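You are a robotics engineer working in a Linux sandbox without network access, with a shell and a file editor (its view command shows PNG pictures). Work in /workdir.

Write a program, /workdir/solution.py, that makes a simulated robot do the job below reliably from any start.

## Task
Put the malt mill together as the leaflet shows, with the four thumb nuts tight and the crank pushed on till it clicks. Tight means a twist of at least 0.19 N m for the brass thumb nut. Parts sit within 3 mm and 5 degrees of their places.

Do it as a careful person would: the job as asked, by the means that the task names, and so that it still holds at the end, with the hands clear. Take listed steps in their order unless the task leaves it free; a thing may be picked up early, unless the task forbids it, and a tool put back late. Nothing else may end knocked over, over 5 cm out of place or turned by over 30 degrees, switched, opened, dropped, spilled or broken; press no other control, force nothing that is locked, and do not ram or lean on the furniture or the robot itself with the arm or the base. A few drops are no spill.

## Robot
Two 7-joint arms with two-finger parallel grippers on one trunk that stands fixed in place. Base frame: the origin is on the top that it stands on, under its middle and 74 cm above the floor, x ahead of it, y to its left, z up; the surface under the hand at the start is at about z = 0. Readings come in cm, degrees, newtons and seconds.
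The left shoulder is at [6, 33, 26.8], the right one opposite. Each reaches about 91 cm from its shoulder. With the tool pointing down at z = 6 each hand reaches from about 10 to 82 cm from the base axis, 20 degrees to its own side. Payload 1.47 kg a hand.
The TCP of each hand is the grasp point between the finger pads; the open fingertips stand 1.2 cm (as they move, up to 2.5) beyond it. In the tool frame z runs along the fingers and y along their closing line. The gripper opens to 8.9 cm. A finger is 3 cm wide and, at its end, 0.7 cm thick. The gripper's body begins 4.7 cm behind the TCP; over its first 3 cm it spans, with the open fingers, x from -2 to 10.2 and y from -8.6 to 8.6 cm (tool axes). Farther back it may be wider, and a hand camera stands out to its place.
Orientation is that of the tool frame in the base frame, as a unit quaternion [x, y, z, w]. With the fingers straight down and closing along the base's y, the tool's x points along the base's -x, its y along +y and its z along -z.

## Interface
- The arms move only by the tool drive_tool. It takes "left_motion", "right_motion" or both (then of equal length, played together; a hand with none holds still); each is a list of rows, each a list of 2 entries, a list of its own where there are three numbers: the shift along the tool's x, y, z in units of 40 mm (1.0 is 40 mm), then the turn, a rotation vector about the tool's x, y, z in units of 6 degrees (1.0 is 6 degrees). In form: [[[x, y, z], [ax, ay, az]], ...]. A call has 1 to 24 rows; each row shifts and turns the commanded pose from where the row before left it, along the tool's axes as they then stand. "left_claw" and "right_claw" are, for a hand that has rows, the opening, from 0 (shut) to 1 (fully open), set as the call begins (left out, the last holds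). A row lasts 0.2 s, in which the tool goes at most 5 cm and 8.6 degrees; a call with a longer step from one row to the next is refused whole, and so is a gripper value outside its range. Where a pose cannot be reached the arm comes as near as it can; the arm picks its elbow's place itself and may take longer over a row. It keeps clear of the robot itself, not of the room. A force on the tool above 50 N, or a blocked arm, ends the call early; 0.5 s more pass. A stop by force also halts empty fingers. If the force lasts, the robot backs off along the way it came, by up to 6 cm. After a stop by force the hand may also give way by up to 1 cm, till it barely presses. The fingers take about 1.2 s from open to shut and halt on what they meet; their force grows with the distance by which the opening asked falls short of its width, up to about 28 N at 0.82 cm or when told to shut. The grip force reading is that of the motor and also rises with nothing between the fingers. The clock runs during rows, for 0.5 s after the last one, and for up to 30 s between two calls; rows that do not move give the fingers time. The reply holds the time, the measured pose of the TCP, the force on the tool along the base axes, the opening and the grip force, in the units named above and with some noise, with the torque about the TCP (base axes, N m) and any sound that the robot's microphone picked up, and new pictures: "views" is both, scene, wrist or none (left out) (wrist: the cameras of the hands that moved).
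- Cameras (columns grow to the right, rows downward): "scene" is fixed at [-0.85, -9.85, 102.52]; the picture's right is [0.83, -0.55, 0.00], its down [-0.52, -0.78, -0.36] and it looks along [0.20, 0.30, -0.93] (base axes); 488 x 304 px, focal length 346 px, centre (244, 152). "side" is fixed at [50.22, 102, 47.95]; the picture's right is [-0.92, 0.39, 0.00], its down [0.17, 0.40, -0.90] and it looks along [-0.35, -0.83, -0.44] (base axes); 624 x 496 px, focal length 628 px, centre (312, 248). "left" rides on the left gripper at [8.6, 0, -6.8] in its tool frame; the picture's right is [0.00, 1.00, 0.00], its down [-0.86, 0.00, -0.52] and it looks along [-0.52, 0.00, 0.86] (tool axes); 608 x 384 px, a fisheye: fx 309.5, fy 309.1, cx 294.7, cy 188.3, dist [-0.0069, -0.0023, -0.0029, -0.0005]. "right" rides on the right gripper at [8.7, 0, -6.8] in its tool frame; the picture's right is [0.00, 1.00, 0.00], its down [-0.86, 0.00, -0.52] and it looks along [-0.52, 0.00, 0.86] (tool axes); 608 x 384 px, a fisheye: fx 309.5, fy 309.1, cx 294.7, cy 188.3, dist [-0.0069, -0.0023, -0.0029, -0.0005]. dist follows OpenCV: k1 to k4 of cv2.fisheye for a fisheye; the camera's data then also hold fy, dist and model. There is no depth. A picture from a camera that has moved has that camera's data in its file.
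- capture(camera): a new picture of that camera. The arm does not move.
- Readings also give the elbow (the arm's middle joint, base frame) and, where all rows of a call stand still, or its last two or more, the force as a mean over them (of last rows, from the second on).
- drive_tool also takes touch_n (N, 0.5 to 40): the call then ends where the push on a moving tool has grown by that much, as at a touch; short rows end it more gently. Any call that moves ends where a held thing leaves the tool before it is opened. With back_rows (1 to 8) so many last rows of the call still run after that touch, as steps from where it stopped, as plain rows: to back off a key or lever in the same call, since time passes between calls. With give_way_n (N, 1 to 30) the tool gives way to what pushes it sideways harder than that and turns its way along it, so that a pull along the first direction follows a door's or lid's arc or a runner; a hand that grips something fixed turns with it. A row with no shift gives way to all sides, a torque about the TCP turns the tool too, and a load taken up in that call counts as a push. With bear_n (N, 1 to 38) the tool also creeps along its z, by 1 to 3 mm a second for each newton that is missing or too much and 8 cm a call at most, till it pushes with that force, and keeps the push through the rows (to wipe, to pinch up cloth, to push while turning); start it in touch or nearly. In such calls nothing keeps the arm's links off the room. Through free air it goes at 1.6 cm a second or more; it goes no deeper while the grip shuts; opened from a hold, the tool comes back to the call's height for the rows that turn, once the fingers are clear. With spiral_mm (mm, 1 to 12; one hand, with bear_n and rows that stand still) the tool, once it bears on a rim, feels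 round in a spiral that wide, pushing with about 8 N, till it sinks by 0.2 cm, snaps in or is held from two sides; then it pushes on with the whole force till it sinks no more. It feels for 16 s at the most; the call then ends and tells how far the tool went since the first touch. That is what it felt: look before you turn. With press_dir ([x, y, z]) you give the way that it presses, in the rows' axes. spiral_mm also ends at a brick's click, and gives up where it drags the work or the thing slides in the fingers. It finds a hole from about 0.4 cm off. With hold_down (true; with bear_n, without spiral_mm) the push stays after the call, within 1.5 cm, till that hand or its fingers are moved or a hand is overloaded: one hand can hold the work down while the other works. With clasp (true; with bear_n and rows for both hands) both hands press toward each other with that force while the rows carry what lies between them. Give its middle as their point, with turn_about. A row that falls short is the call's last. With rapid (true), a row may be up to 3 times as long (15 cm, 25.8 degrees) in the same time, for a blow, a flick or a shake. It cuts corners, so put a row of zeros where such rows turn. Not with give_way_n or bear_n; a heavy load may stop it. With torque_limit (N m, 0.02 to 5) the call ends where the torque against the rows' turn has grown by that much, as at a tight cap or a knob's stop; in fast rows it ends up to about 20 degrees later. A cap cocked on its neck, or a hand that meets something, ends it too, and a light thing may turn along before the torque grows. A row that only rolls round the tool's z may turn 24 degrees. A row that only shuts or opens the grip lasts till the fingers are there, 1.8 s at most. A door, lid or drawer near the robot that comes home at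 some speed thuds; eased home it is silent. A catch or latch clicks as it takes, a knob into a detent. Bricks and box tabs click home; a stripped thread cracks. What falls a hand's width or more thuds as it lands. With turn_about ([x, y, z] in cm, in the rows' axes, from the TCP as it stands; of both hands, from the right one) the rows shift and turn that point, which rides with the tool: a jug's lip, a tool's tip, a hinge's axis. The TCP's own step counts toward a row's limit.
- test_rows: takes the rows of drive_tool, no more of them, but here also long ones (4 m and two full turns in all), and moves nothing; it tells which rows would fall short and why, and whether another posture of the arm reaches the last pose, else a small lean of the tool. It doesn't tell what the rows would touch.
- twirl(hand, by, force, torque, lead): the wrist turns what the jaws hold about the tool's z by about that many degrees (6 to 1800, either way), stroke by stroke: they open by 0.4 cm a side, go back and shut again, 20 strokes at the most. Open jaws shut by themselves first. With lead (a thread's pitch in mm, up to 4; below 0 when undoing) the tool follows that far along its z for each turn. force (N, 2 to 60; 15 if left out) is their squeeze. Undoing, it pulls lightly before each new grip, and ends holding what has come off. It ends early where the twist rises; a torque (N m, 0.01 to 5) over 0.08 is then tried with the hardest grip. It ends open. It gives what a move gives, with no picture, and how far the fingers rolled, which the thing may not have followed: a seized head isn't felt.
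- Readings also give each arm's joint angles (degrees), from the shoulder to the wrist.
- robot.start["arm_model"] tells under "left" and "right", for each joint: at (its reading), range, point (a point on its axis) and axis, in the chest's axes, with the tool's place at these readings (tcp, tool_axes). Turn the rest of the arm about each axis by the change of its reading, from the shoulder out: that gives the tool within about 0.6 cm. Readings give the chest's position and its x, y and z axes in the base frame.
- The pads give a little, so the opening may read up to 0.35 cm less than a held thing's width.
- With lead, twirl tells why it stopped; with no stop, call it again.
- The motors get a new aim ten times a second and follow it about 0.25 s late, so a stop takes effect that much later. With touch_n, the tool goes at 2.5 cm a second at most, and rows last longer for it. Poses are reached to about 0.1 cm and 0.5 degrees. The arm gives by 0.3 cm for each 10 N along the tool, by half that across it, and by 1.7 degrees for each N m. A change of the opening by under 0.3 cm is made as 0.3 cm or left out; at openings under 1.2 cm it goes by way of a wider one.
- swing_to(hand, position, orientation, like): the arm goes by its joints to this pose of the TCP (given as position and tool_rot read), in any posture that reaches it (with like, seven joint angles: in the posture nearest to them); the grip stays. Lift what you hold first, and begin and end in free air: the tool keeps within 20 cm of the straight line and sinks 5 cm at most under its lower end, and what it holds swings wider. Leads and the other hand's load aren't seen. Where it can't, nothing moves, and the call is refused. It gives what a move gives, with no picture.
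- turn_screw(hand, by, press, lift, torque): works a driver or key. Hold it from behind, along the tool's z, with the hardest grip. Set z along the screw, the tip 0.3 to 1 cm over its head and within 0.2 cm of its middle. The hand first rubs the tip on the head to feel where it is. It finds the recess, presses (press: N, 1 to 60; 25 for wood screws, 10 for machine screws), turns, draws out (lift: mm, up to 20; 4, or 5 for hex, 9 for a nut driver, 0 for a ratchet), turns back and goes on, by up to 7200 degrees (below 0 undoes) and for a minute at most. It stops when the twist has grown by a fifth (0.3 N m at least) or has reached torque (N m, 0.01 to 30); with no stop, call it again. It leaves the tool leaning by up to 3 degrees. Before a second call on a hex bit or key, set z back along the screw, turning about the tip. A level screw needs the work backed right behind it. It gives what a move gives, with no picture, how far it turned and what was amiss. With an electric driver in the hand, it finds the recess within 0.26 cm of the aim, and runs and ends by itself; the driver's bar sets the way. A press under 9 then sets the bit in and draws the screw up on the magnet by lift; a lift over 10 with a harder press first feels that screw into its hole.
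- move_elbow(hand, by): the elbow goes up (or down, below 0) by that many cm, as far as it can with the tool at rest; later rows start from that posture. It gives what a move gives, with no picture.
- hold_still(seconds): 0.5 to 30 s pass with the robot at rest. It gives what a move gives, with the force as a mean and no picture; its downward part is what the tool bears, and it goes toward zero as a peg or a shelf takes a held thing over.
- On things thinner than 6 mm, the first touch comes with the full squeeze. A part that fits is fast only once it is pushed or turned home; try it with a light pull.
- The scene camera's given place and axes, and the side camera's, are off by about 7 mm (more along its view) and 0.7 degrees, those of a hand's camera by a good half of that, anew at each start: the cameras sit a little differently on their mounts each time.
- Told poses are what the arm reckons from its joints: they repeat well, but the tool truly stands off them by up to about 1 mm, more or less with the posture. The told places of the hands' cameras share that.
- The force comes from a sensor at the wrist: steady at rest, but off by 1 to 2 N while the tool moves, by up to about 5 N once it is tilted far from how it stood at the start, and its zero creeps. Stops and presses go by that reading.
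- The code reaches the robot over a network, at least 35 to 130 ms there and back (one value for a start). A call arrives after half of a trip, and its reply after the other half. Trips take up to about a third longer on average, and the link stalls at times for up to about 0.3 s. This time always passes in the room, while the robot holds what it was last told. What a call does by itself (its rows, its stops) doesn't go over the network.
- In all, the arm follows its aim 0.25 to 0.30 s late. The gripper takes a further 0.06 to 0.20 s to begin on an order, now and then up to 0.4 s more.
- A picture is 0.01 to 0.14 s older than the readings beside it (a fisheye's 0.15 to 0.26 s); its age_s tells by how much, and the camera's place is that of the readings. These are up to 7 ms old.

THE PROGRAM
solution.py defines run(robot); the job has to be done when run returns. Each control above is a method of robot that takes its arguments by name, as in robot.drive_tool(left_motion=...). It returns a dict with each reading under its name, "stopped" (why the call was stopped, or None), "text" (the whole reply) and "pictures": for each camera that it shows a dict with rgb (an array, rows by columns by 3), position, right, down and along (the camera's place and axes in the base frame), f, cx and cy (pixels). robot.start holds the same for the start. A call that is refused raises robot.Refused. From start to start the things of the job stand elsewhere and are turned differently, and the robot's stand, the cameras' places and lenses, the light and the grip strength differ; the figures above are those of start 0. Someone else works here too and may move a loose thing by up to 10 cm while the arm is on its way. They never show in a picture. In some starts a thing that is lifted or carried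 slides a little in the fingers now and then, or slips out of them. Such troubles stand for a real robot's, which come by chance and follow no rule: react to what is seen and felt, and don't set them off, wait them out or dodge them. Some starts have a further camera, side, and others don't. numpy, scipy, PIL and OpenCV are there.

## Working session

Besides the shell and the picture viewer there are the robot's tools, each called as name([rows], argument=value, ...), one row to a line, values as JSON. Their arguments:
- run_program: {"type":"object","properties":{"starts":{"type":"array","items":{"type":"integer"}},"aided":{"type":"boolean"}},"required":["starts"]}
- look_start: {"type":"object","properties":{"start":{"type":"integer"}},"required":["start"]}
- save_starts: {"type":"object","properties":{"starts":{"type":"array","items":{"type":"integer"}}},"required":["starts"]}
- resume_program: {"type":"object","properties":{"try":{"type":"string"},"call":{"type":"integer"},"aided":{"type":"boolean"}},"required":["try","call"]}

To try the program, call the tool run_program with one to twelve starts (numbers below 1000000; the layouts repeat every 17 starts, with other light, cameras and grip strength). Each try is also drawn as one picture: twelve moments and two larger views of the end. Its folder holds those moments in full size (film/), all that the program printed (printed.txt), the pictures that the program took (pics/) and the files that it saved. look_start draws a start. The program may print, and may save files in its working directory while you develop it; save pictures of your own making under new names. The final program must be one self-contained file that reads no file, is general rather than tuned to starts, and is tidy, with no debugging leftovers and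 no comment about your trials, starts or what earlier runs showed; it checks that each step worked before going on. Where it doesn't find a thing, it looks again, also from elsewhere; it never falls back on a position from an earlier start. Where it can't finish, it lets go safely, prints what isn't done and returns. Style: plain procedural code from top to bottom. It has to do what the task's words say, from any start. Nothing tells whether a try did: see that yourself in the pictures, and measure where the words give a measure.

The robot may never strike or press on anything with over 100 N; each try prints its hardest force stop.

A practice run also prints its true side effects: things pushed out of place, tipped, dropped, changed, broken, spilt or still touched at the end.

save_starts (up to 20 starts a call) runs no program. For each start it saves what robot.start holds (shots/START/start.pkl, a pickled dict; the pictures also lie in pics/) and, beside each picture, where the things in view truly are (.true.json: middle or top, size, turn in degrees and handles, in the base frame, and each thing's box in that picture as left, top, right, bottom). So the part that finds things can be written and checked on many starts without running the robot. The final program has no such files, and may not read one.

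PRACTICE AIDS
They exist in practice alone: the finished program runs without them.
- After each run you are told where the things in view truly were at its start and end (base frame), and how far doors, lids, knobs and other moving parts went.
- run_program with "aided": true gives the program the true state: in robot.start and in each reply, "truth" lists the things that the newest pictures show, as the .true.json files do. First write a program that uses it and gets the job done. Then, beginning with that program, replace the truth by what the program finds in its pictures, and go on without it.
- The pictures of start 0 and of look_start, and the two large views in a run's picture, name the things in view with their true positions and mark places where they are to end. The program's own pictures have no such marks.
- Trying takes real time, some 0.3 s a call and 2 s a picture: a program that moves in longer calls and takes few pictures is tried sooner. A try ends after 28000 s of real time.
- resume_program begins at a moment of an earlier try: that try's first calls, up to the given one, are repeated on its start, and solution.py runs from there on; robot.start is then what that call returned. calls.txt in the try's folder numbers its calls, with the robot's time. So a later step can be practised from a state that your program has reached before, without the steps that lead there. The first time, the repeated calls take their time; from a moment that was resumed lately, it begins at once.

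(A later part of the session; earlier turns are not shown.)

```bash
cd /workdir; cat src/a_geometry.py src/b_parts.py src/c_arm.py
```

```text
"""Assemble the malt mill. Lengths are in cm, angles in degrees, poses are 4 x 4 matrices."""
import itertools

import cv2
import numpy as np
from scipy.spatial import ConvexHull
from scipy.spatial.transform import Rotation

HANDS = ('left', 'right')
OTHER = {'left': 'right', 'right': 'left'}


class Stuck(Exception):
    """A step that cannot be carried on with as it stands."""


# ---------------------------------------------------------------- poses

def rot(axis, angle):
    """Rotation matrices about the x, y or z axis (0, 1, 2), for one angle or an array of them."""
    angle = np.radians(np.asarray(angle, float))
    j, k = (axis + 1) % 3, (axis + 2) % 3
    R = np.zeros(angle.shape + (3, 3))
    R[..., axis, axis] = 1
    R[..., j, j] = R[..., k, k] = np.cos(angle)
    R[..., k, j] = np.sin(angle)
    R[..., j, k] = -R[..., k, j]
    return R


def pose(position=(0, 0, 0), R=np.eye(3)):
    T = np.eye(4)
    T[:3, :3], T[:3, 3] = R, position
    return T


def shift(x=0.0, y=0.0, z=0.0):
    return pose((x, y, z))


def turn(axis, angle):
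    return pose(R=rot(axis, angle))


def twist(v):
    """The pose that shifts by v[:3] and turns by the rotation vector v[3:]."""
    return pose(v[:3], Rotation.from_rotvec(v[3:], degrees=True).as_matrix())


def untwist(T):
    return np.r_[T[:3, 3], Rotation.from_matrix(T[:3, :3]).as_rotvec(degrees=True)]


def inv(T):
    return pose(-T[:3, :3].T @ T[:3, 3], T[:3, :3].T)


def carry(T, points):
    return np.asarray(points, float) @ T[:3, :3].T + T[:3, 3]


def norm(v):
    return np.linalg.norm(v, axis=-1)


def unit(v):
    return v / (norm(v)[..., None] + 1e-12)


def wrap(angle, period=360):
    return (angle + period / 2) % period - period / 2


def yaw_of(T):
    return np.degrees(np.arctan2(T[1, 0], T[0, 0]))


def apart(A, B):
    """The distance and the angle between two poses."""
    v = untwist(inv(A) @ B)
    return norm(v[:3]), norm(v[3:])


def between(A, B, share):
    return A @ twist(untwist(inv(A) @ B) * share)


DOWN = turn(1, 180)


# ---------------------------------------------------------------- convex solids and their edges
# A solid is ten planes (outward normal, offset); an edge sample is a point, a direction and a
# radius, which is not zero where the edge is the outline of a round rod.

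def solid(planes):
    planes = np.array(planes, float)
    planes /= norm(planes[:, :3])[:, None]
    return np.concatenate([planes, planes])[:10]


def box(xs, ys, zs):
    return solid([[*(sign * np.eye(3)[axis]), sign * span[sign > 0]]
                  for axis, span in enumerate((xs, ys, zs)) for sign in (-1, 1)])


def hull(points):
    return solid(np.unique(ConvexHull(points).equations.round(4) + 0.0, axis=0) * (1, 1, 1, -1))


def cross_axes(direction):
    u = unit(np.cross(direction, np.eye(3)[np.argmin(abs(direction))]))
    return u, np.cross(direction, u)


def rod(a, b, radius):
    a, b = np.array(a, float), np.array(b, float)
    along = unit(b - a)
    u, v = cross_axes(along)
    sides = [u * np.cos(t) + v * np.sin(t) for t in np.arange(8) * np.pi / 4]
    return solid([[*-along, -along @ a], [*along, along @ b]] + [[*n, n @ a + 0.96 * radius] for n in sides])


def moved(T, solids):
    normals = solids[..., :3] @ T[:3, :3].T
    return np.concatenate([normals, (solids[..., 3] + normals @ T[:3, 3])[..., None]], -1)


def distance_to(solids, points):
    """For every point and solid, a lower bound of the distance; negative inside."""
    flat = np.asarray(points, np.float32).reshape(-1, 3)
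    planes = solids.astype(np.float32)
    result = flat @ planes[:, 0, :3].T - planes[:, 0, 3]
    for k in range(1, 10):
        np.maximum(result, flat @ planes[:, k, :3].T - planes[:, k, 3], out=result)
    return result.reshape(np.shape(points)[:-1] + (len(solids),))


def hidden(solids, eye, points, slack=0.06):
    """Which points have a solid between them and the eye."""
    rays = (points - eye).astype(np.float32)
    enter, leave = np.zeros((len(rays), len(solids)), np.float32), np.ones((len(rays), len(solids)), np.float32)
    for planes in solids.astype(np.float32).transpose(1, 0, 2):
        rate = rays @ planes[:, :3].T + 1e-12
        share = (planes[:, 3] - slack - planes[:, :3] @ eye.astype(np.float32)) / rate
        np.maximum(enter, share, out=enter, where=rate < 0)
        np.minimum(leave, share, out=leave, where=rate > 0)
    return (enter < leave).any(1)


def line(a, b, radius=0.0, step=0.3):
    a, b = np.array(a, float), np.array(b, float)
    count = max(1, int(norm(b - a) / step))
    points = a + np.outer((np.arange(count) + 0.5) / count, b - a)
    return np.c_[points, np.tile([*unit(b - a), radius], (count, 1))]


def barrel(a, b, radius, step=0.3):
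    return np.concatenate([line(a, b, radius, step), line(a, b, -radius, step)])


def ring(centre, axis, radius, count=16):
    u, v = cross_axes(np.eye(3)[axis])
    t = (np.arange(count)[:, None] + 0.5) * 2 * np.pi / count
    return np.c_[centre + radius * (u * np.cos(t) + v * np.sin(t)), v * np.cos(t) - u * np.sin(t), np.zeros(count)]


def rectangle(xs, ys, z, step=0.3):
    corners = [(xs[0], ys[0], z), (xs[1], ys[0], z), (xs[1], ys[1], z), (xs[0], ys[1], z)]
    return np.concatenate([line(corners[k - 1], corners[k], step=step) for k in range(4)])


def box_edges(xs, ys, zs, step=0.3):
    return np.concatenate([rectangle(xs, ys, z, step) for z in zs]
                          + [line((x, y, zs[0]), (x, y, zs[1]), step=step) for x in xs for y in ys])


def moved_edges(T, edges):
    return np.c_[carry(T, edges[:, :3]), edges[:, 3:6] @ T[:3, :3].T, edges[:, 6]]


def balls_along(a, b, radius):
    count = int(norm(np.subtract(b, a)) / radius) + 2
    return np.c_[np.linspace(a, b, count), np.full(count, radius)]


def both(half, middle=0.0):
    return middle - half, middle + half


# ---------------------------------------------------------------- the parts
# Each part is described in its own frame: z is up when it lies on the mat as delivered. The mill's
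# x runs along the rollers towards the crank and its label faces -y.

PLATE_X, STUD_Y, SEAT_Y = 6.0, 4.8, 1.6
BASE_TOP, PLATE_TOP, BLOCK_TOP, BAR_TOP, STUD_TOP = 2.0, 8.8, 11.0, 12.6, 14.6
SHAFT_END, CRANK_THROW = 11.2, 7.4
SIDES = (-1, 1)


def shape(solids, edges, balls, rest=0.0):
    """Solids for sight lines and clearance, visible edges, covering balls, and the origin's height on the mat."""
    return {'solids': np.array(solids), 'edges': np.concatenate(edges), 'balls': np.concatenate(balls), 'rest': rest}


def frame_shape():
    slabs = [(both(8.5), both(7.5), (0, BASE_TOP))] + [(both(0.8, s * PLATE_X), both(6.2), (BASE_TOP, PLATE_TOP)) for s in SIDES]
    rods = ([((sx * PLATE_X, sy * STUD_Y, PLATE_TOP), (sx * PLATE_X, sy * STUD_Y, STUD_TOP), 0.3) for sx in SIDES for sy in SIDES]
            + [((-5.2, s * 5.4, 7.1), (5.2, s * 5.4, 7.1), 0.4) for s in SIDES])
    return shape([box(*slab) for slab in slabs] + [rod(*r) for r in rods],
                 [rectangle(xs, ys, zs[1]) for xs, ys, zs in slabs]
                 + [line((x, y, zs[0]), (x, y, zs[1])) for xs, ys, zs in slabs[1:] for x in xs for y in ys],
                 [balls_along((sx * 6, -5, z), (sx * 6, 5, z), 3.2) for sx in SIDES for z in (3.1, 7.5, 12)])


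def beam_edges(height, notched):
    """The edges of a bearing block or bar; its two seats are cut into the face at the height given."""
    spans = [(-6.2, -SEAT_Y - 0.53), (0.53 - SEAT_Y, SEAT_Y - 0.53), (SEAT_Y + 0.53, 6.2)]
    return ([rectangle(both(0.8), span, notched, 0.25) for span in spans] + [rectangle(both(0.8), both(6.2), height - notched, 0.25)]
            + [line((sx * 0.8, sy * 6.2, 0), (sx * 0.8, sy * 6.2, height), step=0.25) for sx in SIDES for sy in SIDES]
            + [ring((0, s * STUD_Y, height), 2, 0.36, 12) for s in SIDES])


def roller_shape(end):
    return shape([rod((-5, 0, 0), (5, 0, 0), 1.5), rod((-8.8, 0, 0), (end, 0, 0), 0.4)],
                 [barrel((-5, 0, 0), (5, 0, 0), 1.5), barrel((-8.7, 0, 0), (-5, 0, 0), 0.4), barrel((5, 0, 0), (end - 0.1, 0, 0), 0.4)]
                 + [ring((5 * s, 0, 0), 0, 1.5, 24) for s in SIDES] + [ring((x, 0, 0), 0, 0.36, 10) for x in (-8.8, end)],
                 [balls_along((-3.8, 0, 0), (3.8, 0, 0), 1.55), balls_along((-8.4, 0, 0), (end - 0.4, 0, 0), 0.45)], rest=1.5)


def cradle_shape():
    rails = [(both(0.5, s * 5.9), span, (0.4, 2.3)) for s in SIDES for span in ((-6, -4.1), (-2.9, 2.9), (4.1, 6))]
    return shape([box(both(6.4), both(6), (0, 0.4))] + [box(*rail) for rail in rails],
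                 [rectangle(both(6.4), both(6), 0.4)] + [rectangle(xs, ys, 2.3) for xs, ys, _ in rails], [np.zeros((0, 4))])


def hopper_shape():
    levels = [(5.0, 2.6, 0.0), (5.0, 2.6, 2.6), (8.5, 6.4, 8.4), (8.5, 6.4, 10.0)]
    corners = [(-1, -1), (1, -1), (1, 1), (-1, 1)]
    walls = [hull([(sx * (x - inset), sy * (y - inset), z) for x, y, z in levels[k:k + 2] for sx, sy in (corners[c - 1], corners[c])
                   for inset in (0, 0.2)]) for k in range(3) for c in range(4)]
    creases = [line(*[(sx * x, sy * y, z) for x, y, z in levels[k:k + 2]], step=0.4) for k in range(3) for sx, sy in corners]
    outlines = [rectangle(both(x), both(y), z, 0.4) for x, y, z in levels[1:] + [(4.85, 2.45, 2.6), (8.35, 6.25, 8.4), (8.33, 6.24, 10.0)]]
    tabs = [(both(1, s * PLATE_X), both(2.6)) for s in SIDES]
    return shape(walls + [box(*tab, (0, 0.25)) for tab in tabs],
                 creases + outlines + [rectangle(*tab, 0.25) for tab in tabs] + [ring((s * PLATE_X, 0, 0.25), 2, 0.4, 12) for s in SIDES],
                 [balls_along((-6, y, 1), (6, y, 1), 1.05) for y in (-1.6, 0, 1.6)]
                 + [balls_along(*[(sx * x, sy * y, z) for sx, sy in (corners[c - 1], corners[c])], 1.3)
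                    for x, y, z in ((4.8, 2.5, 4), (6.1, 3.9, 6.2), (7.4, 5.3, 8.8)) for c in range(4)])


def crank_shape():
    """The origin is the mouth of the bore; x runs out along the handle and y along the arm."""
    hub, grip, arm = ((0, 0, 0), (2.4, 0, 0), 1.2), ((3.2, CRANK_THROW, 0), (8.6, CRANK_THROW, 0), 1.2), ((1.6, 2.3), (0.7, 8.45), both(0.9))
    return shape([rod(*hub), rod((2.3, CRANK_THROW, 0), (9.2, CRANK_THROW, 0), 1.2), box(*arm)],
                 [barrel(*hub, step=0.2), barrel(*grip), box_edges(*arm), ring((0, 0, 0), 0, 1.2, 28), ring((2.4, 0, 0), 0, 1.2, 28),
                  ring((9.2, CRANK_THROW, 0), 0, 0.92, 20)],
                 [[(1.2, 0, 0, 1.4)], balls_along((2, 1, 0), (2, 7.6, 0), 0.95), balls_along((3.3, CRANK_THROW, 0), (8.2, CRANK_THROW, 0), 1.25)],
                 rest=1.2)


def leaflet_shape():
    """The origin is the middle of the sheet's lower edge; it leans back along x."""
    sheet = [(0, -21, 0), (0, 21, 0), (13.2, 21, 26.5), (13.2, -21, 26.5)]
    return shape([hull(sheet + [(19.3, -21, 0), (19.3, 21, 0)])], [line(sheet[k - 1], sheet[k], step=0.7) for k in range(4)], [np.zeros((0, 4))])


SHAPES = {
    'frame': frame_shape(),
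    'block': shape([box(both(0.8), both(6.2), (0, 2.2))], beam_edges(2.2, 2.2), [balls_along((0, -5.3, 1.1), (0, 5.3, 1.1), 1.15)]),
    'bar': shape([box(both(0.8), both(6.2), (0, 1.6)), rod((0, 0, 1.6), (0, 0, 2.8), 0.25)], beam_edges(1.6, 0.0),
                 [balls_along((0, -5.4, 0.9), (0, 5.4, 0.9), 0.95)]),
    'idler': roller_shape(8.8),
    'drive': roller_shape(SHAFT_END),
    'nut': shape([rod((0, 0, 0.55), (0, 0, 1.7), 1.27), rod((0, 0, 0), (0, 0, 0.55), 0.8)],
                 [ring((0, 0, 1.68), 2, 1.26, 32), ring((0, 0, 1.7), 2, 0.31, 12), ring((0, 0, 0.6), 2, 1.28, 24),
                  barrel((0, 0, 0.65), (0, 0, 1.6), 1.29, 0.2)], [[(0, 0, 1.2, 1.25)]]),
    'hopper': hopper_shape(),
    'crank': crank_shape(),
    'cradle': cradle_shape(),
    'leaflet': leaflet_shape(),
}

# The walls, the shelf, the camera mast and the feet of the two arms.
ROOM = np.array([box((-99, 99), (-99, -52), (0, 200)), box((64, 99), (-99, 199), (0, 200)), box((-99, -9), (-99, -5), (0, 200)),
                 rod((0, 0, 0), (0, 0, 4.3), 4.8), rod((0, 0, 4), (0, 0, 8.5), 3.9), box((-11, 6.2), both(2.6), (8, 10.8)),
                 rod((0, 0, 10), (-27, -2, 108), 1.9)]
                + [rod((6, y, 0), (6, y, 1.1), 6.5) for y in (-33, 33)] + [box((-4.5, 2), both(2.5, y), (0, 6)) for y in (-33, 33)])


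# ---------------------------------------------------------------- the arms

SHOULDER = {'left': np.array([6, 33, 26.8]), 'right': np.array([6, -33, 26.8])}
JOINT_SIGN = {'left': np.array([-1.0, 1, -1, 1, -1, 1, -1]), 'right': np.ones(7)}
JOINT_OFFSET = np.array([[0, 0, 0], [0, 0, 0], [0, 0, 0], [5.25, 0, 29.3], [-7.75, 0, 34.25], [0, 0, 0], [-7.6, 0, 0]])
JOINT_LOW = np.array([-175.0, -116, -175, -3, -175, -95, -175])
JOINT_HIGH = np.array([175.0, 118, 175, 181, 175, 178, 175])
TOOL_LENGTH = 24.68
FULL_GAP = 8.88
PARK = {'left': np.array([-135.0, -10, 60, 105, 8, 85, 0]), 'right': np.array([15.0, -15, 0, 115, 0, 80, 0])}

# Balls that cover the right arm (the left one is its mirror image): link, x, y, z, radius.
ARM_BALLS = np.array(
    [[0, 0, 0, z, 4.9] for z in (-24, -20.5, -17, -13.5, -10, -6)]
    + [[0, 0, -0.5, 0, 5.4], [1, 0, 3.5, 0, 5.2], [1, 0, 7.5, 0, 5.5], [1, 0, 7.5, 5.5, 5.2], [1, 0, 7.5, 11, 5.4],
       [1, 0, 3.5, 11, 5], [1, 0, 0, 11, 5], [1, 0, 0, 16, 4.8], [2, 0.5, 0, 21, 4.8], [2, 3, 0, 26, 4.8],
       [2, 5.25, 0.5, 29.3, 5], [3, 0, -4, 0, 4.8], [3, 0, -7, 0, 5], [3, -4, -7, 4.5, 4.6], [3, -7.75, -7, 9, 5],
       [3, -7.75, -3, 9, 4.6], [3, -7.75, 0, 9, 4.8], [3, -7.75, 0, 14, 4.6], [3, -7.75, 0, 19, 4.4],
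       [4, 0, -3, -12, 3.8], [4, 0, -6.5, -7, 3.5], [4, 0, -6, 0, 4.4], [5, 0, -2, 0, 4], [5, 0, 2.5, 0, 4.4],
       [5, -4, 1, 0, 4.2], [5, -7.6, 0, -1, 4.6], [5, -7.6, 0, 3.5, 4.2]])
TRUNK = slice(0, 14)
WRIST = slice(25, None)


def forward(hand, q):
    """The origins and axes of the seven links and of the tool, for one posture or many."""
    q = np.asarray(q, float) * JOINT_SIGN[hand]
    R = np.broadcast_to(np.eye(3), q.shape[:-1] + (3, 3))
    p = np.broadcast_to(SHOULDER[hand], q.shape[:-1] + (3,))
    origins, axes = [], []
    for joint in range(7):
        p = p + R @ JOINT_OFFSET[joint]
        R = R @ rot(2 - joint % 2, q[..., joint])
        origins.append(p)
        axes.append(R)
    return np.stack(origins + [p + R[..., 2] * TOOL_LENGTH], -2), np.stack(axes + [R @ rot(2, 180)], -3)


def tool_at(hand, q):
    origins, axes = forward(hand, q)
    return pose(origins[7], axes[7])


def joint_room(q):
    return np.minimum(q - JOINT_LOW, JOINT_HIGH - q).min(-1)


def inverse(hand, T):
    """Postures that reach a tool pose, in closed form for a sweep of wrist rolls."""
    q7 = np.arange(-165.0, 166, 2)
    R6 = T[:3, :3] @ rot(2, 180 - q7)
    wrist = T[:3, 3] - R6 @ (JOINT_OFFSET[6] + (0, 0, TOOL_LENGTH)) - SHOULDER[hand]
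    upper, fore = JOINT_OFFSET[3], JOINT_OFFSET[4]
    cosine = (norm(wrist) ** 2 - upper @ upper - fore @ fore) / (2 * norm(upper) * norm(fore))
    q4 = np.degrees(np.arctan2(upper[0], upper[2]) - np.arctan2(fore[0], fore[2]) + np.arccos(cosine.clip(-1, 1)))
    in_4, in_6 = rot(1, -q4) @ upper + fore, np.einsum('nji,nj->ni', R6, wrist)
    sine = -in_6[:, 1] / in_4[:, 0]
    real = (abs(cosine) < 0.97) & (abs(sine) < 1)
    q7, R6, q4, in_4, in_6, sine = [np.concatenate([v[real]] * 2) for v in (q7, R6, q4, in_4, in_6, sine)]
    q5 = np.arcsin(sine)
    q5[real.sum():] = np.pi - q5[real.sum():]
    q6 = np.degrees(np.arctan2(in_4[:, 0] * np.cos(q5), in_4[:, 2]) - np.arctan2(in_6[:, 0], in_6[:, 2]))
    q5 = np.degrees(q5)
    R3 = R6 @ rot(1, -q6) @ rot(2, -q5) @ rot(1, -q4)
    shoulder = np.degrees([np.arctan2(R3[:, 1, 2], R3[:, 0, 2]), np.arccos(R3[:, 2, 2].clip(-1, 1)),
                           np.arctan2(R3[:, 2, 1], -R3[:, 2, 0])])
    Q = np.stack([*shoulder, q4, q5, q6, q7], -1)
    Q = wrap(np.concatenate([Q, Q * (1, -1, 1, 1, 1, 1, 1) + (180, 0, 180, 0, 0, 0, 0)]) * JOINT_SIGN[hand])
    return Q[joint_room(Q) > 6]


def follow(hand, q, goal):
    """The postures that the arm passes through on a straight move, or None if it cannot make it."""
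    start = tool_at(hand, q)
    length, angle = apart(start, goal)
    count = int(max(length, angle / 4)) + 1
    path = [np.array(q, float)]
    for share in np.arange(1, count + 1) / count:
        aim, q = between(start, goal, share), path[-1]
        for _ in range(2):
            origins, axes = forward(hand, q)
            spin = axes[np.arange(7), :, 2 - np.arange(7) % 2] * JOINT_SIGN[hand][:, None]
            J = np.c_[np.cross(spin, origins[7] - origins[:7]) / 100, spin].T
            error = np.r_[(aim[:3, 3] - origins[7]) / 100, Rotation.from_matrix(aim[:3, :3] @ axes[7].T).as_rotvec()]
            q = q + np.degrees(J.T @ np.linalg.solve(J @ J.T + 1e-5 * np.eye(6), error))
        if joint_room(q) < min(3, joint_room(path[0])) or abs(q - path[-1]).max() > 12:
            return None
        path.append(q)
    return np.array(path) if apart(tool_at(hand, path[-1]), goal)[0] < 0.2 else None


def fingertip(gap):
    """How far the fingertips stand beyond the TCP."""
    return np.sqrt(5.5 ** 2 - (gap / 2 - 0.9) ** 2) - 3.0


def gripper_balls(gap):
    """Balls (x, y, z, radius) that cover the gripper, in the tool frame."""
    g, tip = gap / 2, fingertip(gap)
    finger = ([[x, g + 0.35, tip - 0.35, 0.35] for x in (-1.2, -0.4, 0.4, 1.2)]
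              + [[x, g + 0.62, tip - back, 0.62] for x in (-0.9, 0, 0.9) for back in (1.6, 2.6, 3.6)]
              + [[x, g + 0.9, tip - 4.7, 1.0] for x in (-0.6, 0.6)]
              + [[0, g + 2.5, tip - 5.9, 0.9], [0, g + 3.9, tip - 7.1, 0.9]])
    flank = [[-1.1, 4.2, -5.8, 1.2], [1.9, 4.2, -5.8, 1.2], [0.3, 2.8, -7.3, 2.8], [0.3, 2.8, -10, 3], [0, 1.8, -13, 3.7],
             [-4.3, 1.2, -10.2, 2.3], [0, 3.9, -16.5, 1.3]]
    side = np.array(finger + flank)
    return np.concatenate([side, side * (1, -1, 1, 1),
                           [[0.3, 0, -7.3, 2.8], [0, 0, -17, 4.0], [8.9, 0, -8.4, 2.1], [5.5, 0, -11.2, 1.2]]])


def robot_balls(hand, Q, tool_balls):
    """The centres (posture, ball, xyz) and the radii of the balls of an arm and its tool."""
    origins, axes = forward(hand, np.atleast_2d(Q))
    link = np.r_[ARM_BALLS[:, 0].astype(int), np.full(len(tool_balls), 7)]
    balls = np.concatenate([ARM_BALLS[:, 1:] * (1, JOINT_SIGN[hand][0], 1, 1), tool_balls])
    return origins[:, link] + np.einsum('nbij,bj->nbi', axes[:, link], balls[:, :3]), balls[:, 3]


def ball_gap(a, radii_a, b, radii_b):
    """The least gap between two sets of balls, for each posture."""
    square = (a * a).sum(-1)[..., None] + (b * b).sum(-1)[..., None, :] - 2 * a @ np.swapaxes(b, -1, -2)
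    return (np.sqrt(np.maximum(square, 0)) - radii_a[:, None] - radii_b).min((-1, -2))
```

```bash
cd /workdir; cat src/d_motion.py src/e_sight.py
```

```text
# ---------------------------------------------------------------- readings and free space

def call(job, control, **arguments):
    """Use one of the robot's controls and keep its readings."""
    reply = getattr(job['robot'], control)(**arguments)
    if 'left_position' in reply:
        job['now'] = reply
    return reply


def tool(job, hand):
    now = job['now']
    return pose(now[hand + '_position'], Rotation.from_quat(now[hand + '_tool_rot']).as_matrix())


def joints(job, hand):
    return np.array(job['now'][hand + '_joint angles'])


def gap_of(job, hand):
    return job['now'][hand + '_finger_gap']


def force_on(job, hand):
    return np.array(job['now'][hand + '_contact_force'])


def pose_of(part):
    return part['on']['pose'] @ part['seat'] if part.get('on') else part['pose']


def solids_of(part):
    return moved(pose_of(part), SHAPES[part['kind']]['solids'])


def obstacles(job, but=()):
    """The solids of the room and of all parts that are not in a hand."""
    return np.concatenate([job['room']] + [solids_of(part) for part in job['parts']
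                                           if not part.get('hand') and not any(part is other for other in but)])


def held_by(job, hand):
    return next((part for part in job['parts'] if part.get('hand') == hand), None)


def load_balls(kind, in_hand):
    balls = SHAPES[kind]['balls']
    return np.c_[carry(in_hand, balls[:, :3]), balls[:, 3]]


def tool_balls(job, hand):
    """The balls of a gripper as it stands and of what it holds."""
    balls, part = gripper_balls(gap_of(job, hand)), held_by(job, hand)
    return np.concatenate([balls, load_balls(part['kind'], part['in hand'])]) if part else balls


def room_around(solids, centres, radii):
    """The least distance of balls from the solids and the table, for each posture."""
    distance = np.minimum(distance_to(solids, centres).min(-1), centres[..., 2] + 0.3)
    return (distance - radii).min(-1)


def arm_room(job, hand, Q, balls, other_q=None):
    """How far an arm's links keep from the room, and the arm with its tool from the robot."""
    other = OTHER[hand]
    centres, radii = robot_balls(hand, Q, balls)
    others, other_radii = robot_balls(other, joints(job, other) if other_q is None else other_q, tool_balls(job, other))
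    links = slice(6, len(ARM_BALLS))
    return np.min([room_around(obstacles(job), centres[:, links], radii[links]),
                   ball_gap(centres[:, 6:], radii[6:], others, other_radii) - 0.5,
                   ball_gap(centres[:, WRIST], radii[WRIST], centres[:, TRUNK], radii[TRUNK])], 0)


def awkwardness(hand, Q):
    """A cost that prefers a high elbow, a straight wrist and joints far from their limits."""
    origins, _ = forward(hand, Q)
    return (0.5 * (56 - origins[:, 3, 2]) + 0.03 * abs(wrap(Q[:, 4], 180)) + 0.3 * np.maximum(abs(Q[:, 4]) - 90, 0)
            + 0.4 * np.maximum(25 - joint_room(Q), 0) + 0.3 * np.maximum(50 - Q[:, 3], 0) + 0.2 * np.maximum(15 - abs(Q[:, 5]), 0))


def best_posture(job, hand, poses, balls, other_q=None, need=1.0):
    """The posture at the first pose from which the arm passes best through the others, and its cost."""
    Q = inverse(hand, poses[0])
    if not len(Q):
        return None, np.inf
    room = arm_room(job, hand, Q, balls, other_q)
    cost = awkwardness(hand, Q) + 0.015 * abs(Q - joints(job, hand)).sum(1) + 2 * np.maximum(4 - room, 0)
    cost[room < need] = np.inf
    for _ in range(6):
        k = np.argmin(cost)
        if np.isinf(cost[k]):
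            break
        path = Q[k][None]
        for goal in poses[1:]:
            leg = follow(hand, path[-1], goal)
            if leg is None:
                break
            path = np.concatenate([path, leg[1:]])
        else:
            least = arm_room(job, hand, path, balls, other_q).min()
            if least >= need:
                return Q[k], cost[k] + awkwardness(hand, path[-1:])[0] + 2 * max(4 - least, 0)
        cost[abs(Q - Q[k]).max(1) < 25] = np.inf
    return None, np.inf


# ---------------------------------------------------------------- moving

def find_path(job, hand, goal):
    """Postures between which the arm can swing to the goal without touching anything."""
    start, balls, solids = joints(job, hand), tool_balls(job, hand), obstacles(job)
    ends = np.array([start, goal])

    def rooms(Q):
        centres, radii = robot_balls(hand, Q, balls)
        return np.array([room_around(solids, centres[:, len(ARM_BALLS):], radii[len(ARM_BALLS):]), arm_room(job, hand, Q, balls)])

    at_ends = rooms(ends)
    at_ends = at_ends - 0.25 * abs(at_ends) - 0.05

    def free(a, b):
        Q = np.linspace(a, b, int(abs(b - a).max() / 2) + 2)
        need = (at_ends[:, None] + 0.05 * norm(Q[:, None] - ends)).min(-1).clip(None, [[3.0], [2.0]])
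        return all((rooms(Q[some]) >= need[:, some]).all() for some in (slice(1, None, 6), slice(None)))

    if free(start, goal):
        return [goal]
    for rise in (6, 12, 20):
        lifted = [follow(hand, q, shift(z=rise) @ tool_at(hand, q)) for q in ends]
        a, b = [q if path is None else path[-1] for q, path in zip(ends, lifted)]
        for path in ([start, a, goal], [start, b, goal], [start, a, b, goal]):
            if all(free(*leg) for leg in zip(path, path[1:])):
                return path[1:]
    trees, random = [[[start]], [[goal]]], np.random.default_rng(0)
    for attempt in range(1500):
        sample = start + (goal - start) * random.random(7) + random.normal(0, 15 + attempt / 15, 7)
        if joint_room(sample) < 10 or tool_at(hand, sample)[2, 2] > -0.4:
            continue
        grown = []
        for tree in trees:
            branch = min(tree, key=lambda path: norm(path[-1] - sample))
            for q in (sample, branch[-1] + 25 * unit(sample - branch[-1])):
                if joint_room(q) > 5 and free(branch[-1], q):
                    tree.append(branch + [q])
                    grown += [tree[-1]] if q is sample else []
                    break
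        if len(grown) == 2:
            rest, path = grown[0] + grown[1][-2::-1], []
            while len(rest) > 1:
                rest = rest[next(k for k in range(len(rest) - 1, 0, -1) if k == 1 or free(rest[0], rest[k])):]
                path.append(rest[0])
            return path
    raise Stuck(f'no free way for the {hand} arm')


def swing(job, hand, goal):
    """Go straight through joint space, in pieces in which the tool keeps near a straight line."""
    start = joints(job, hand)
    track = forward(hand, np.linspace(start, goal, 12))[0][:, 7]
    bulge = norm(track - np.linspace(track[0], track[-1], 12)).max()
    if bulge > 12 or track[:, 2].min() < track[[0, -1], 2].min() - 3:
        return swing(job, hand, (start + goal) / 2) and swing(job, hand, goal)
    T = tool_at(hand, goal)
    try:
        reply = call(job, 'swing_to', hand=hand, position=T[:3, 3].tolist(),
                     orientation=Rotation.from_matrix(T[:3, :3]).as_quat().tolist(), like=goal.tolist())
    except job['robot'].Refused as refusal:
        raise Stuck(f'the {hand} arm cannot swing there: {refusal}')
    return not reply['stopped']


def travel(job, hand, goal):
    for q in find_path(job, hand, goal):
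        if not swing(job, hand, q):
            raise Stuck(f"the {hand} arm was stopped on its way: {job['now']['stopped']}")


def drive(job, hand, rows, **options):
    """Play rows of (shift in cm, turn in degrees) along the tool's axes."""
    return call(job, 'drive_tool', **{hand + '_motion': [[(v[:3] / 4).tolist(), (v[3:] / 6).tolist()] for v in rows]}, **options)


def glide(job, hand, goal, step=2.0, **options):
    """Move the tool along a straight line; tells whether it got there without being stopped."""
    start = tool(job, hand)
    length, angle = apart(start, goal)
    count = int(max(length / step, angle / 6)) + 1
    poses = [between(start, goal, k / count) for k in range(count + 1)]
    rows = [untwist(inv(a) @ b) for a, b in zip(poses, poses[1:])]
    return not any(drive(job, hand, rows[k:k + 24], **options)['stopped'] for k in range(0, count, 24))


def set_gap(job, hand, gap):
    drive(job, hand, [np.zeros(6)], **{hand + '_claw': float(np.clip(gap / FULL_GAP, 0, 1))})
    return gap_of(job, hand)


def park(job, hand):
    if abs(joints(job, hand) - PARK[hand]).max() > 12:
        travel(job, hand, PARK[hand])


def tool_room(solids, poses, balls):
    """The least distance of a tool from the solids and the table at these poses."""
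    return room_around(solids, np.array([carry(T, balls[:, :3]) for T in poses]), balls[:, 3]).min()


def go_to_any(job, hand, choices):
    """Swing the tool to the handiest of several (pose, penalty) choices in free air."""
    balls, solids = tool_balls(job, hand), obstacles(job)
    reachable = [(*best_posture(job, hand, [T], balls), penalty) for T, penalty in choices if tool_room(solids, [T], balls) > 2]
    reachable = [choice for choice in reachable if choice[0] is not None]
    if not reachable:
        raise Stuck(f'out of reach of the {hand} arm')
    travel(job, hand, min(reachable, key=lambda choice: choice[1] + choice[2])[0])


# ---------------------------------------------------------------- fitting the parts to pictures

MOUNT = shift(8.65, 0, -6.8) @ turn(1, -31.1) @ turn(2, 90)
BINS = 8


def new_view(picture, hand, T, gap):
    """A wrist picture with the tool pose and finger gap at which it was taken."""
    image = cv2.GaussianBlur(np.sqrt(picture['rgb'].astype(np.float32) + 8), (0, 0), 0.6)
    slope = norm(image[:, 2:] - image[:, :-2]) / 2
    return {'picture': picture, 'image': image, 'grain': float(np.percentile(slope, 30)) + 0.005, 'hand': hand, 'tool': T, 'gap': gap}


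def look(job, hand):
    reply = drive(job, hand, [np.zeros(6)], views='wrist')
    return new_view(reply['pictures'][hand], hand, tool(job, hand), gap_of(job, hand))


def camera_of(job, view):
    return view['tool'] @ job['mount'][view['hand']]


def project(job, view, points):
    """Pixel positions of points in the base frame."""
    lens, seen = view['picture'], carry(inv(camera_of(job, view)), points)
    radius = np.hypot(seen[..., 0], seen[..., 1]) + 1e-9
    angle = np.arctan2(radius, seen[..., 2])
    bent = np.where(angle < 1.25, angle * np.polyval([*lens['dist'][::-1], 1], angle ** 2), 9) / radius
    return np.stack([lens['cx'] + lens['f'] * bent * seen[..., 0], lens['cy'] + lens['fy'] * bent * seen[..., 1]], -1)


def in_picture(view, pixels, margin=4):
    rows, columns = view['image'].shape[:2]
    return (abs(pixels - (columns / 2, rows / 2)) < (columns / 2 - margin, rows / 2 - margin)).all(-1)


def sample(image, pixels):
    return cv2.remap(image, pixels.astype(np.float32), None, cv2.INTER_LINEAR, borderMode=cv2.BORDER_REPLICATE)


def finger_solids(gap):
    g, tip = gap / 2, fingertip(gap)
    finger = [(both(1.55), (g, g + 0.85), (tip - 1.2, tip + 0.1)), (both(1.6), (g, g + 1.4), (tip - 4.2, tip - 0.9)),
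              (both(1.9), (g - 0.6, g + 4.8), (-10, tip - 3.9))]
    return np.array([box(xs, sorted(s * np.array(ys)), zs) for xs, ys, zs in finger for s in SIDES])


def place_in(view, part):
    """Where a part is when a picture is taken."""
    if part.get('on'):
        return place_in(view, part['on']) @ part['seat']
    return view['tool'] @ part['in hand'] if part.get('hand') == view['hand'] else part['pose']


def screens(job, view):
    """All that can stand between a camera and what it looks at."""
    columns = [rod((6, y, 0), (6, y, 32), 4.9) for y in (-33, 33)]
    return np.concatenate([moved(view['tool'], finger_solids(view['gap'])), columns, ROOM[3:]]
                          + [moved(place_in(view, part), SHAPES[part['kind']]['solids']) for part in job['parts']
                             if part.get('hand') in (None, view['hand']) and not part.get('lost')])


def outline(job, view, part, solids):
    """The visible edge points of a part and of what is mounted on it, their pixels and their normals in the picture."""
    members = [part] + [other for other in job['parts'] if other.get('on') is part]
    edges = np.concatenate([moved_edges(place_in(view, member), SHAPES[member['kind']]['edges']) for member in members])
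    eye = camera_of(job, view)[:3, 3]
    across = np.cross(edges[:, 3:6], unit(edges[:, :3] - eye))
    points = edges[:, :3] + edges[:, 6:] * unit(across)
    pixels = project(job, view, points)
    keep = in_picture(view, pixels) & (norm(across) > 0.3)
    keep[keep] = ~hidden(solids, eye, points[keep])
    tangent = unit(project(job, view, points[keep] + 0.01 * edges[keep, 3:6]) - pixels[keep])
    return points[keep], pixels[keep], tangent[:, ::-1] * (1, -1)


def edges_near(view, pixels, normals, reach):
    """Along each normal, the offsets of the picture's edges and how clear each is (0 to 1)."""
    steps = np.arange(-reach - 2, reach + 3.0)
    line_of = pixels[:, None] + steps[:, None] * normals[:, None]
    tangent = (normals[:, ::-1] * (-1, 1))[:, None]
    before, middle, after = [sample(view['image'], line_of + k * tangent) for k in (-1.3, 0, 1.3)]
    profile = (before + middle + after) / 3
    slope = norm(profile[:, 2:] - profile[:, :-2]) / 2
    aslant = norm(after - before)[:, 2:-2] / 2.6
    left, peak, right = slope[:, :-2], slope[:, 1:-1], slope[:, 2:]
    strongest = cv2.dilate(slope, np.ones((1, 7), np.uint8))[:, 1:-1]
    real = (peak > left) & (peak >= right) & (peak > 0.35 * strongest) & (peak > 1.3 * aslant)
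    offsets = steps[2:-2] + np.where(real, 0.5 * (right - left) / np.maximum(2 * peak - left - right, 1e-6), 0)
    return offsets, real * peak ** 2 / (peak ** 2 + (3 * view['grain']) ** 2)


def lever(T, points, pull):
    """How far points move along the given pulls for each component of a twist of the pose T."""
    local = pull @ T[:3, :3]
    return np.c_[local, np.radians(np.cross(carry(inv(T), points), local))]


def refine(job, views, loose, mount_spread=None, blurs=(3.0, 1.8, 1.1, 0.8)):
    """Fit poses to the pictures. loose lists (part, spread), the spread being how unsure each component of its twist is."""
    unknowns = [(part, 'in hand' if part.get('hand') else 'pose', spread) for part, spread in loose]
    if mount_spread is not None:
        unknowns += [(job['mount'], hand, mount_spread) for hand in HANDS]
    priors = [holder[key] for holder, key, _ in unknowns]
    stiffness = np.concatenate([spread for _, _, spread in unknowns]).astype(float) ** -2
    for blur in blurs:
        found = []
        for view in views:
            solids = screens(job, view)
            for k, (part, _) in enumerate(loose):
                points, pixels, normals = outline(job, view, part, solids)
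                if len(points) < 8:
                    continue
                pull = ((project(job, view, points[:, None] + 0.01 * np.eye(3)) - pixels[:, None]) * normals[:, None]).sum(-1) / 0.01
                J = np.zeros((len(points), len(unknowns), 6))
                J[:, k] = lever(place_in(view, part), points, pull)
                if mount_spread is not None:
                    J[:, len(loose) + HANDS.index(view['hand'])] = -lever(camera_of(job, view), points, pull)
                found.append((J.reshape(len(points), -1), *edges_near(view, pixels, normals, int(2.5 * blur) + 2)))
        if not found:
            return
        J, offsets, clear = [np.concatenate(column) for column in zip(*found)]
        strain = np.concatenate([untwist(inv(prior) @ holder[key]) for prior, (holder, key, _) in zip(priors, unknowns)])
        step = np.zeros(len(strain))
        for _ in range(5):
            likely = clear * np.exp(-0.5 * ((offsets - (J @ step)[:, None]) / blur) ** 2)
            total = likely.sum(1) + 1e-9
            weighted = J.T * total / (total + 0.3) / (1.5 * blur) ** 2
            step = np.linalg.solve(weighted @ J + np.diag(stiffness), weighted @ ((likely * offsets).sum(1) / total) - stiffness * strain)
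        for (holder, key, _), change in zip(unknowns, step.reshape(-1, 6)):
            holder[key] = holder[key] @ twist(change)


def match(job, view, part, blur=1.0):
    """How well a part's visible edges agree with a picture (0 to 1), and how many were tried."""
    _, pixels, normals = outline(job, view, part, screens(job, view))
    if len(pixels) < 8:
        return 0.0, 0
    offsets, clear = edges_near(view, pixels, normals, int(3 * blur) + 1)
    return (clear * np.exp(-0.5 * (offsets / blur) ** 2)).max(1).mean(), len(pixels)
```

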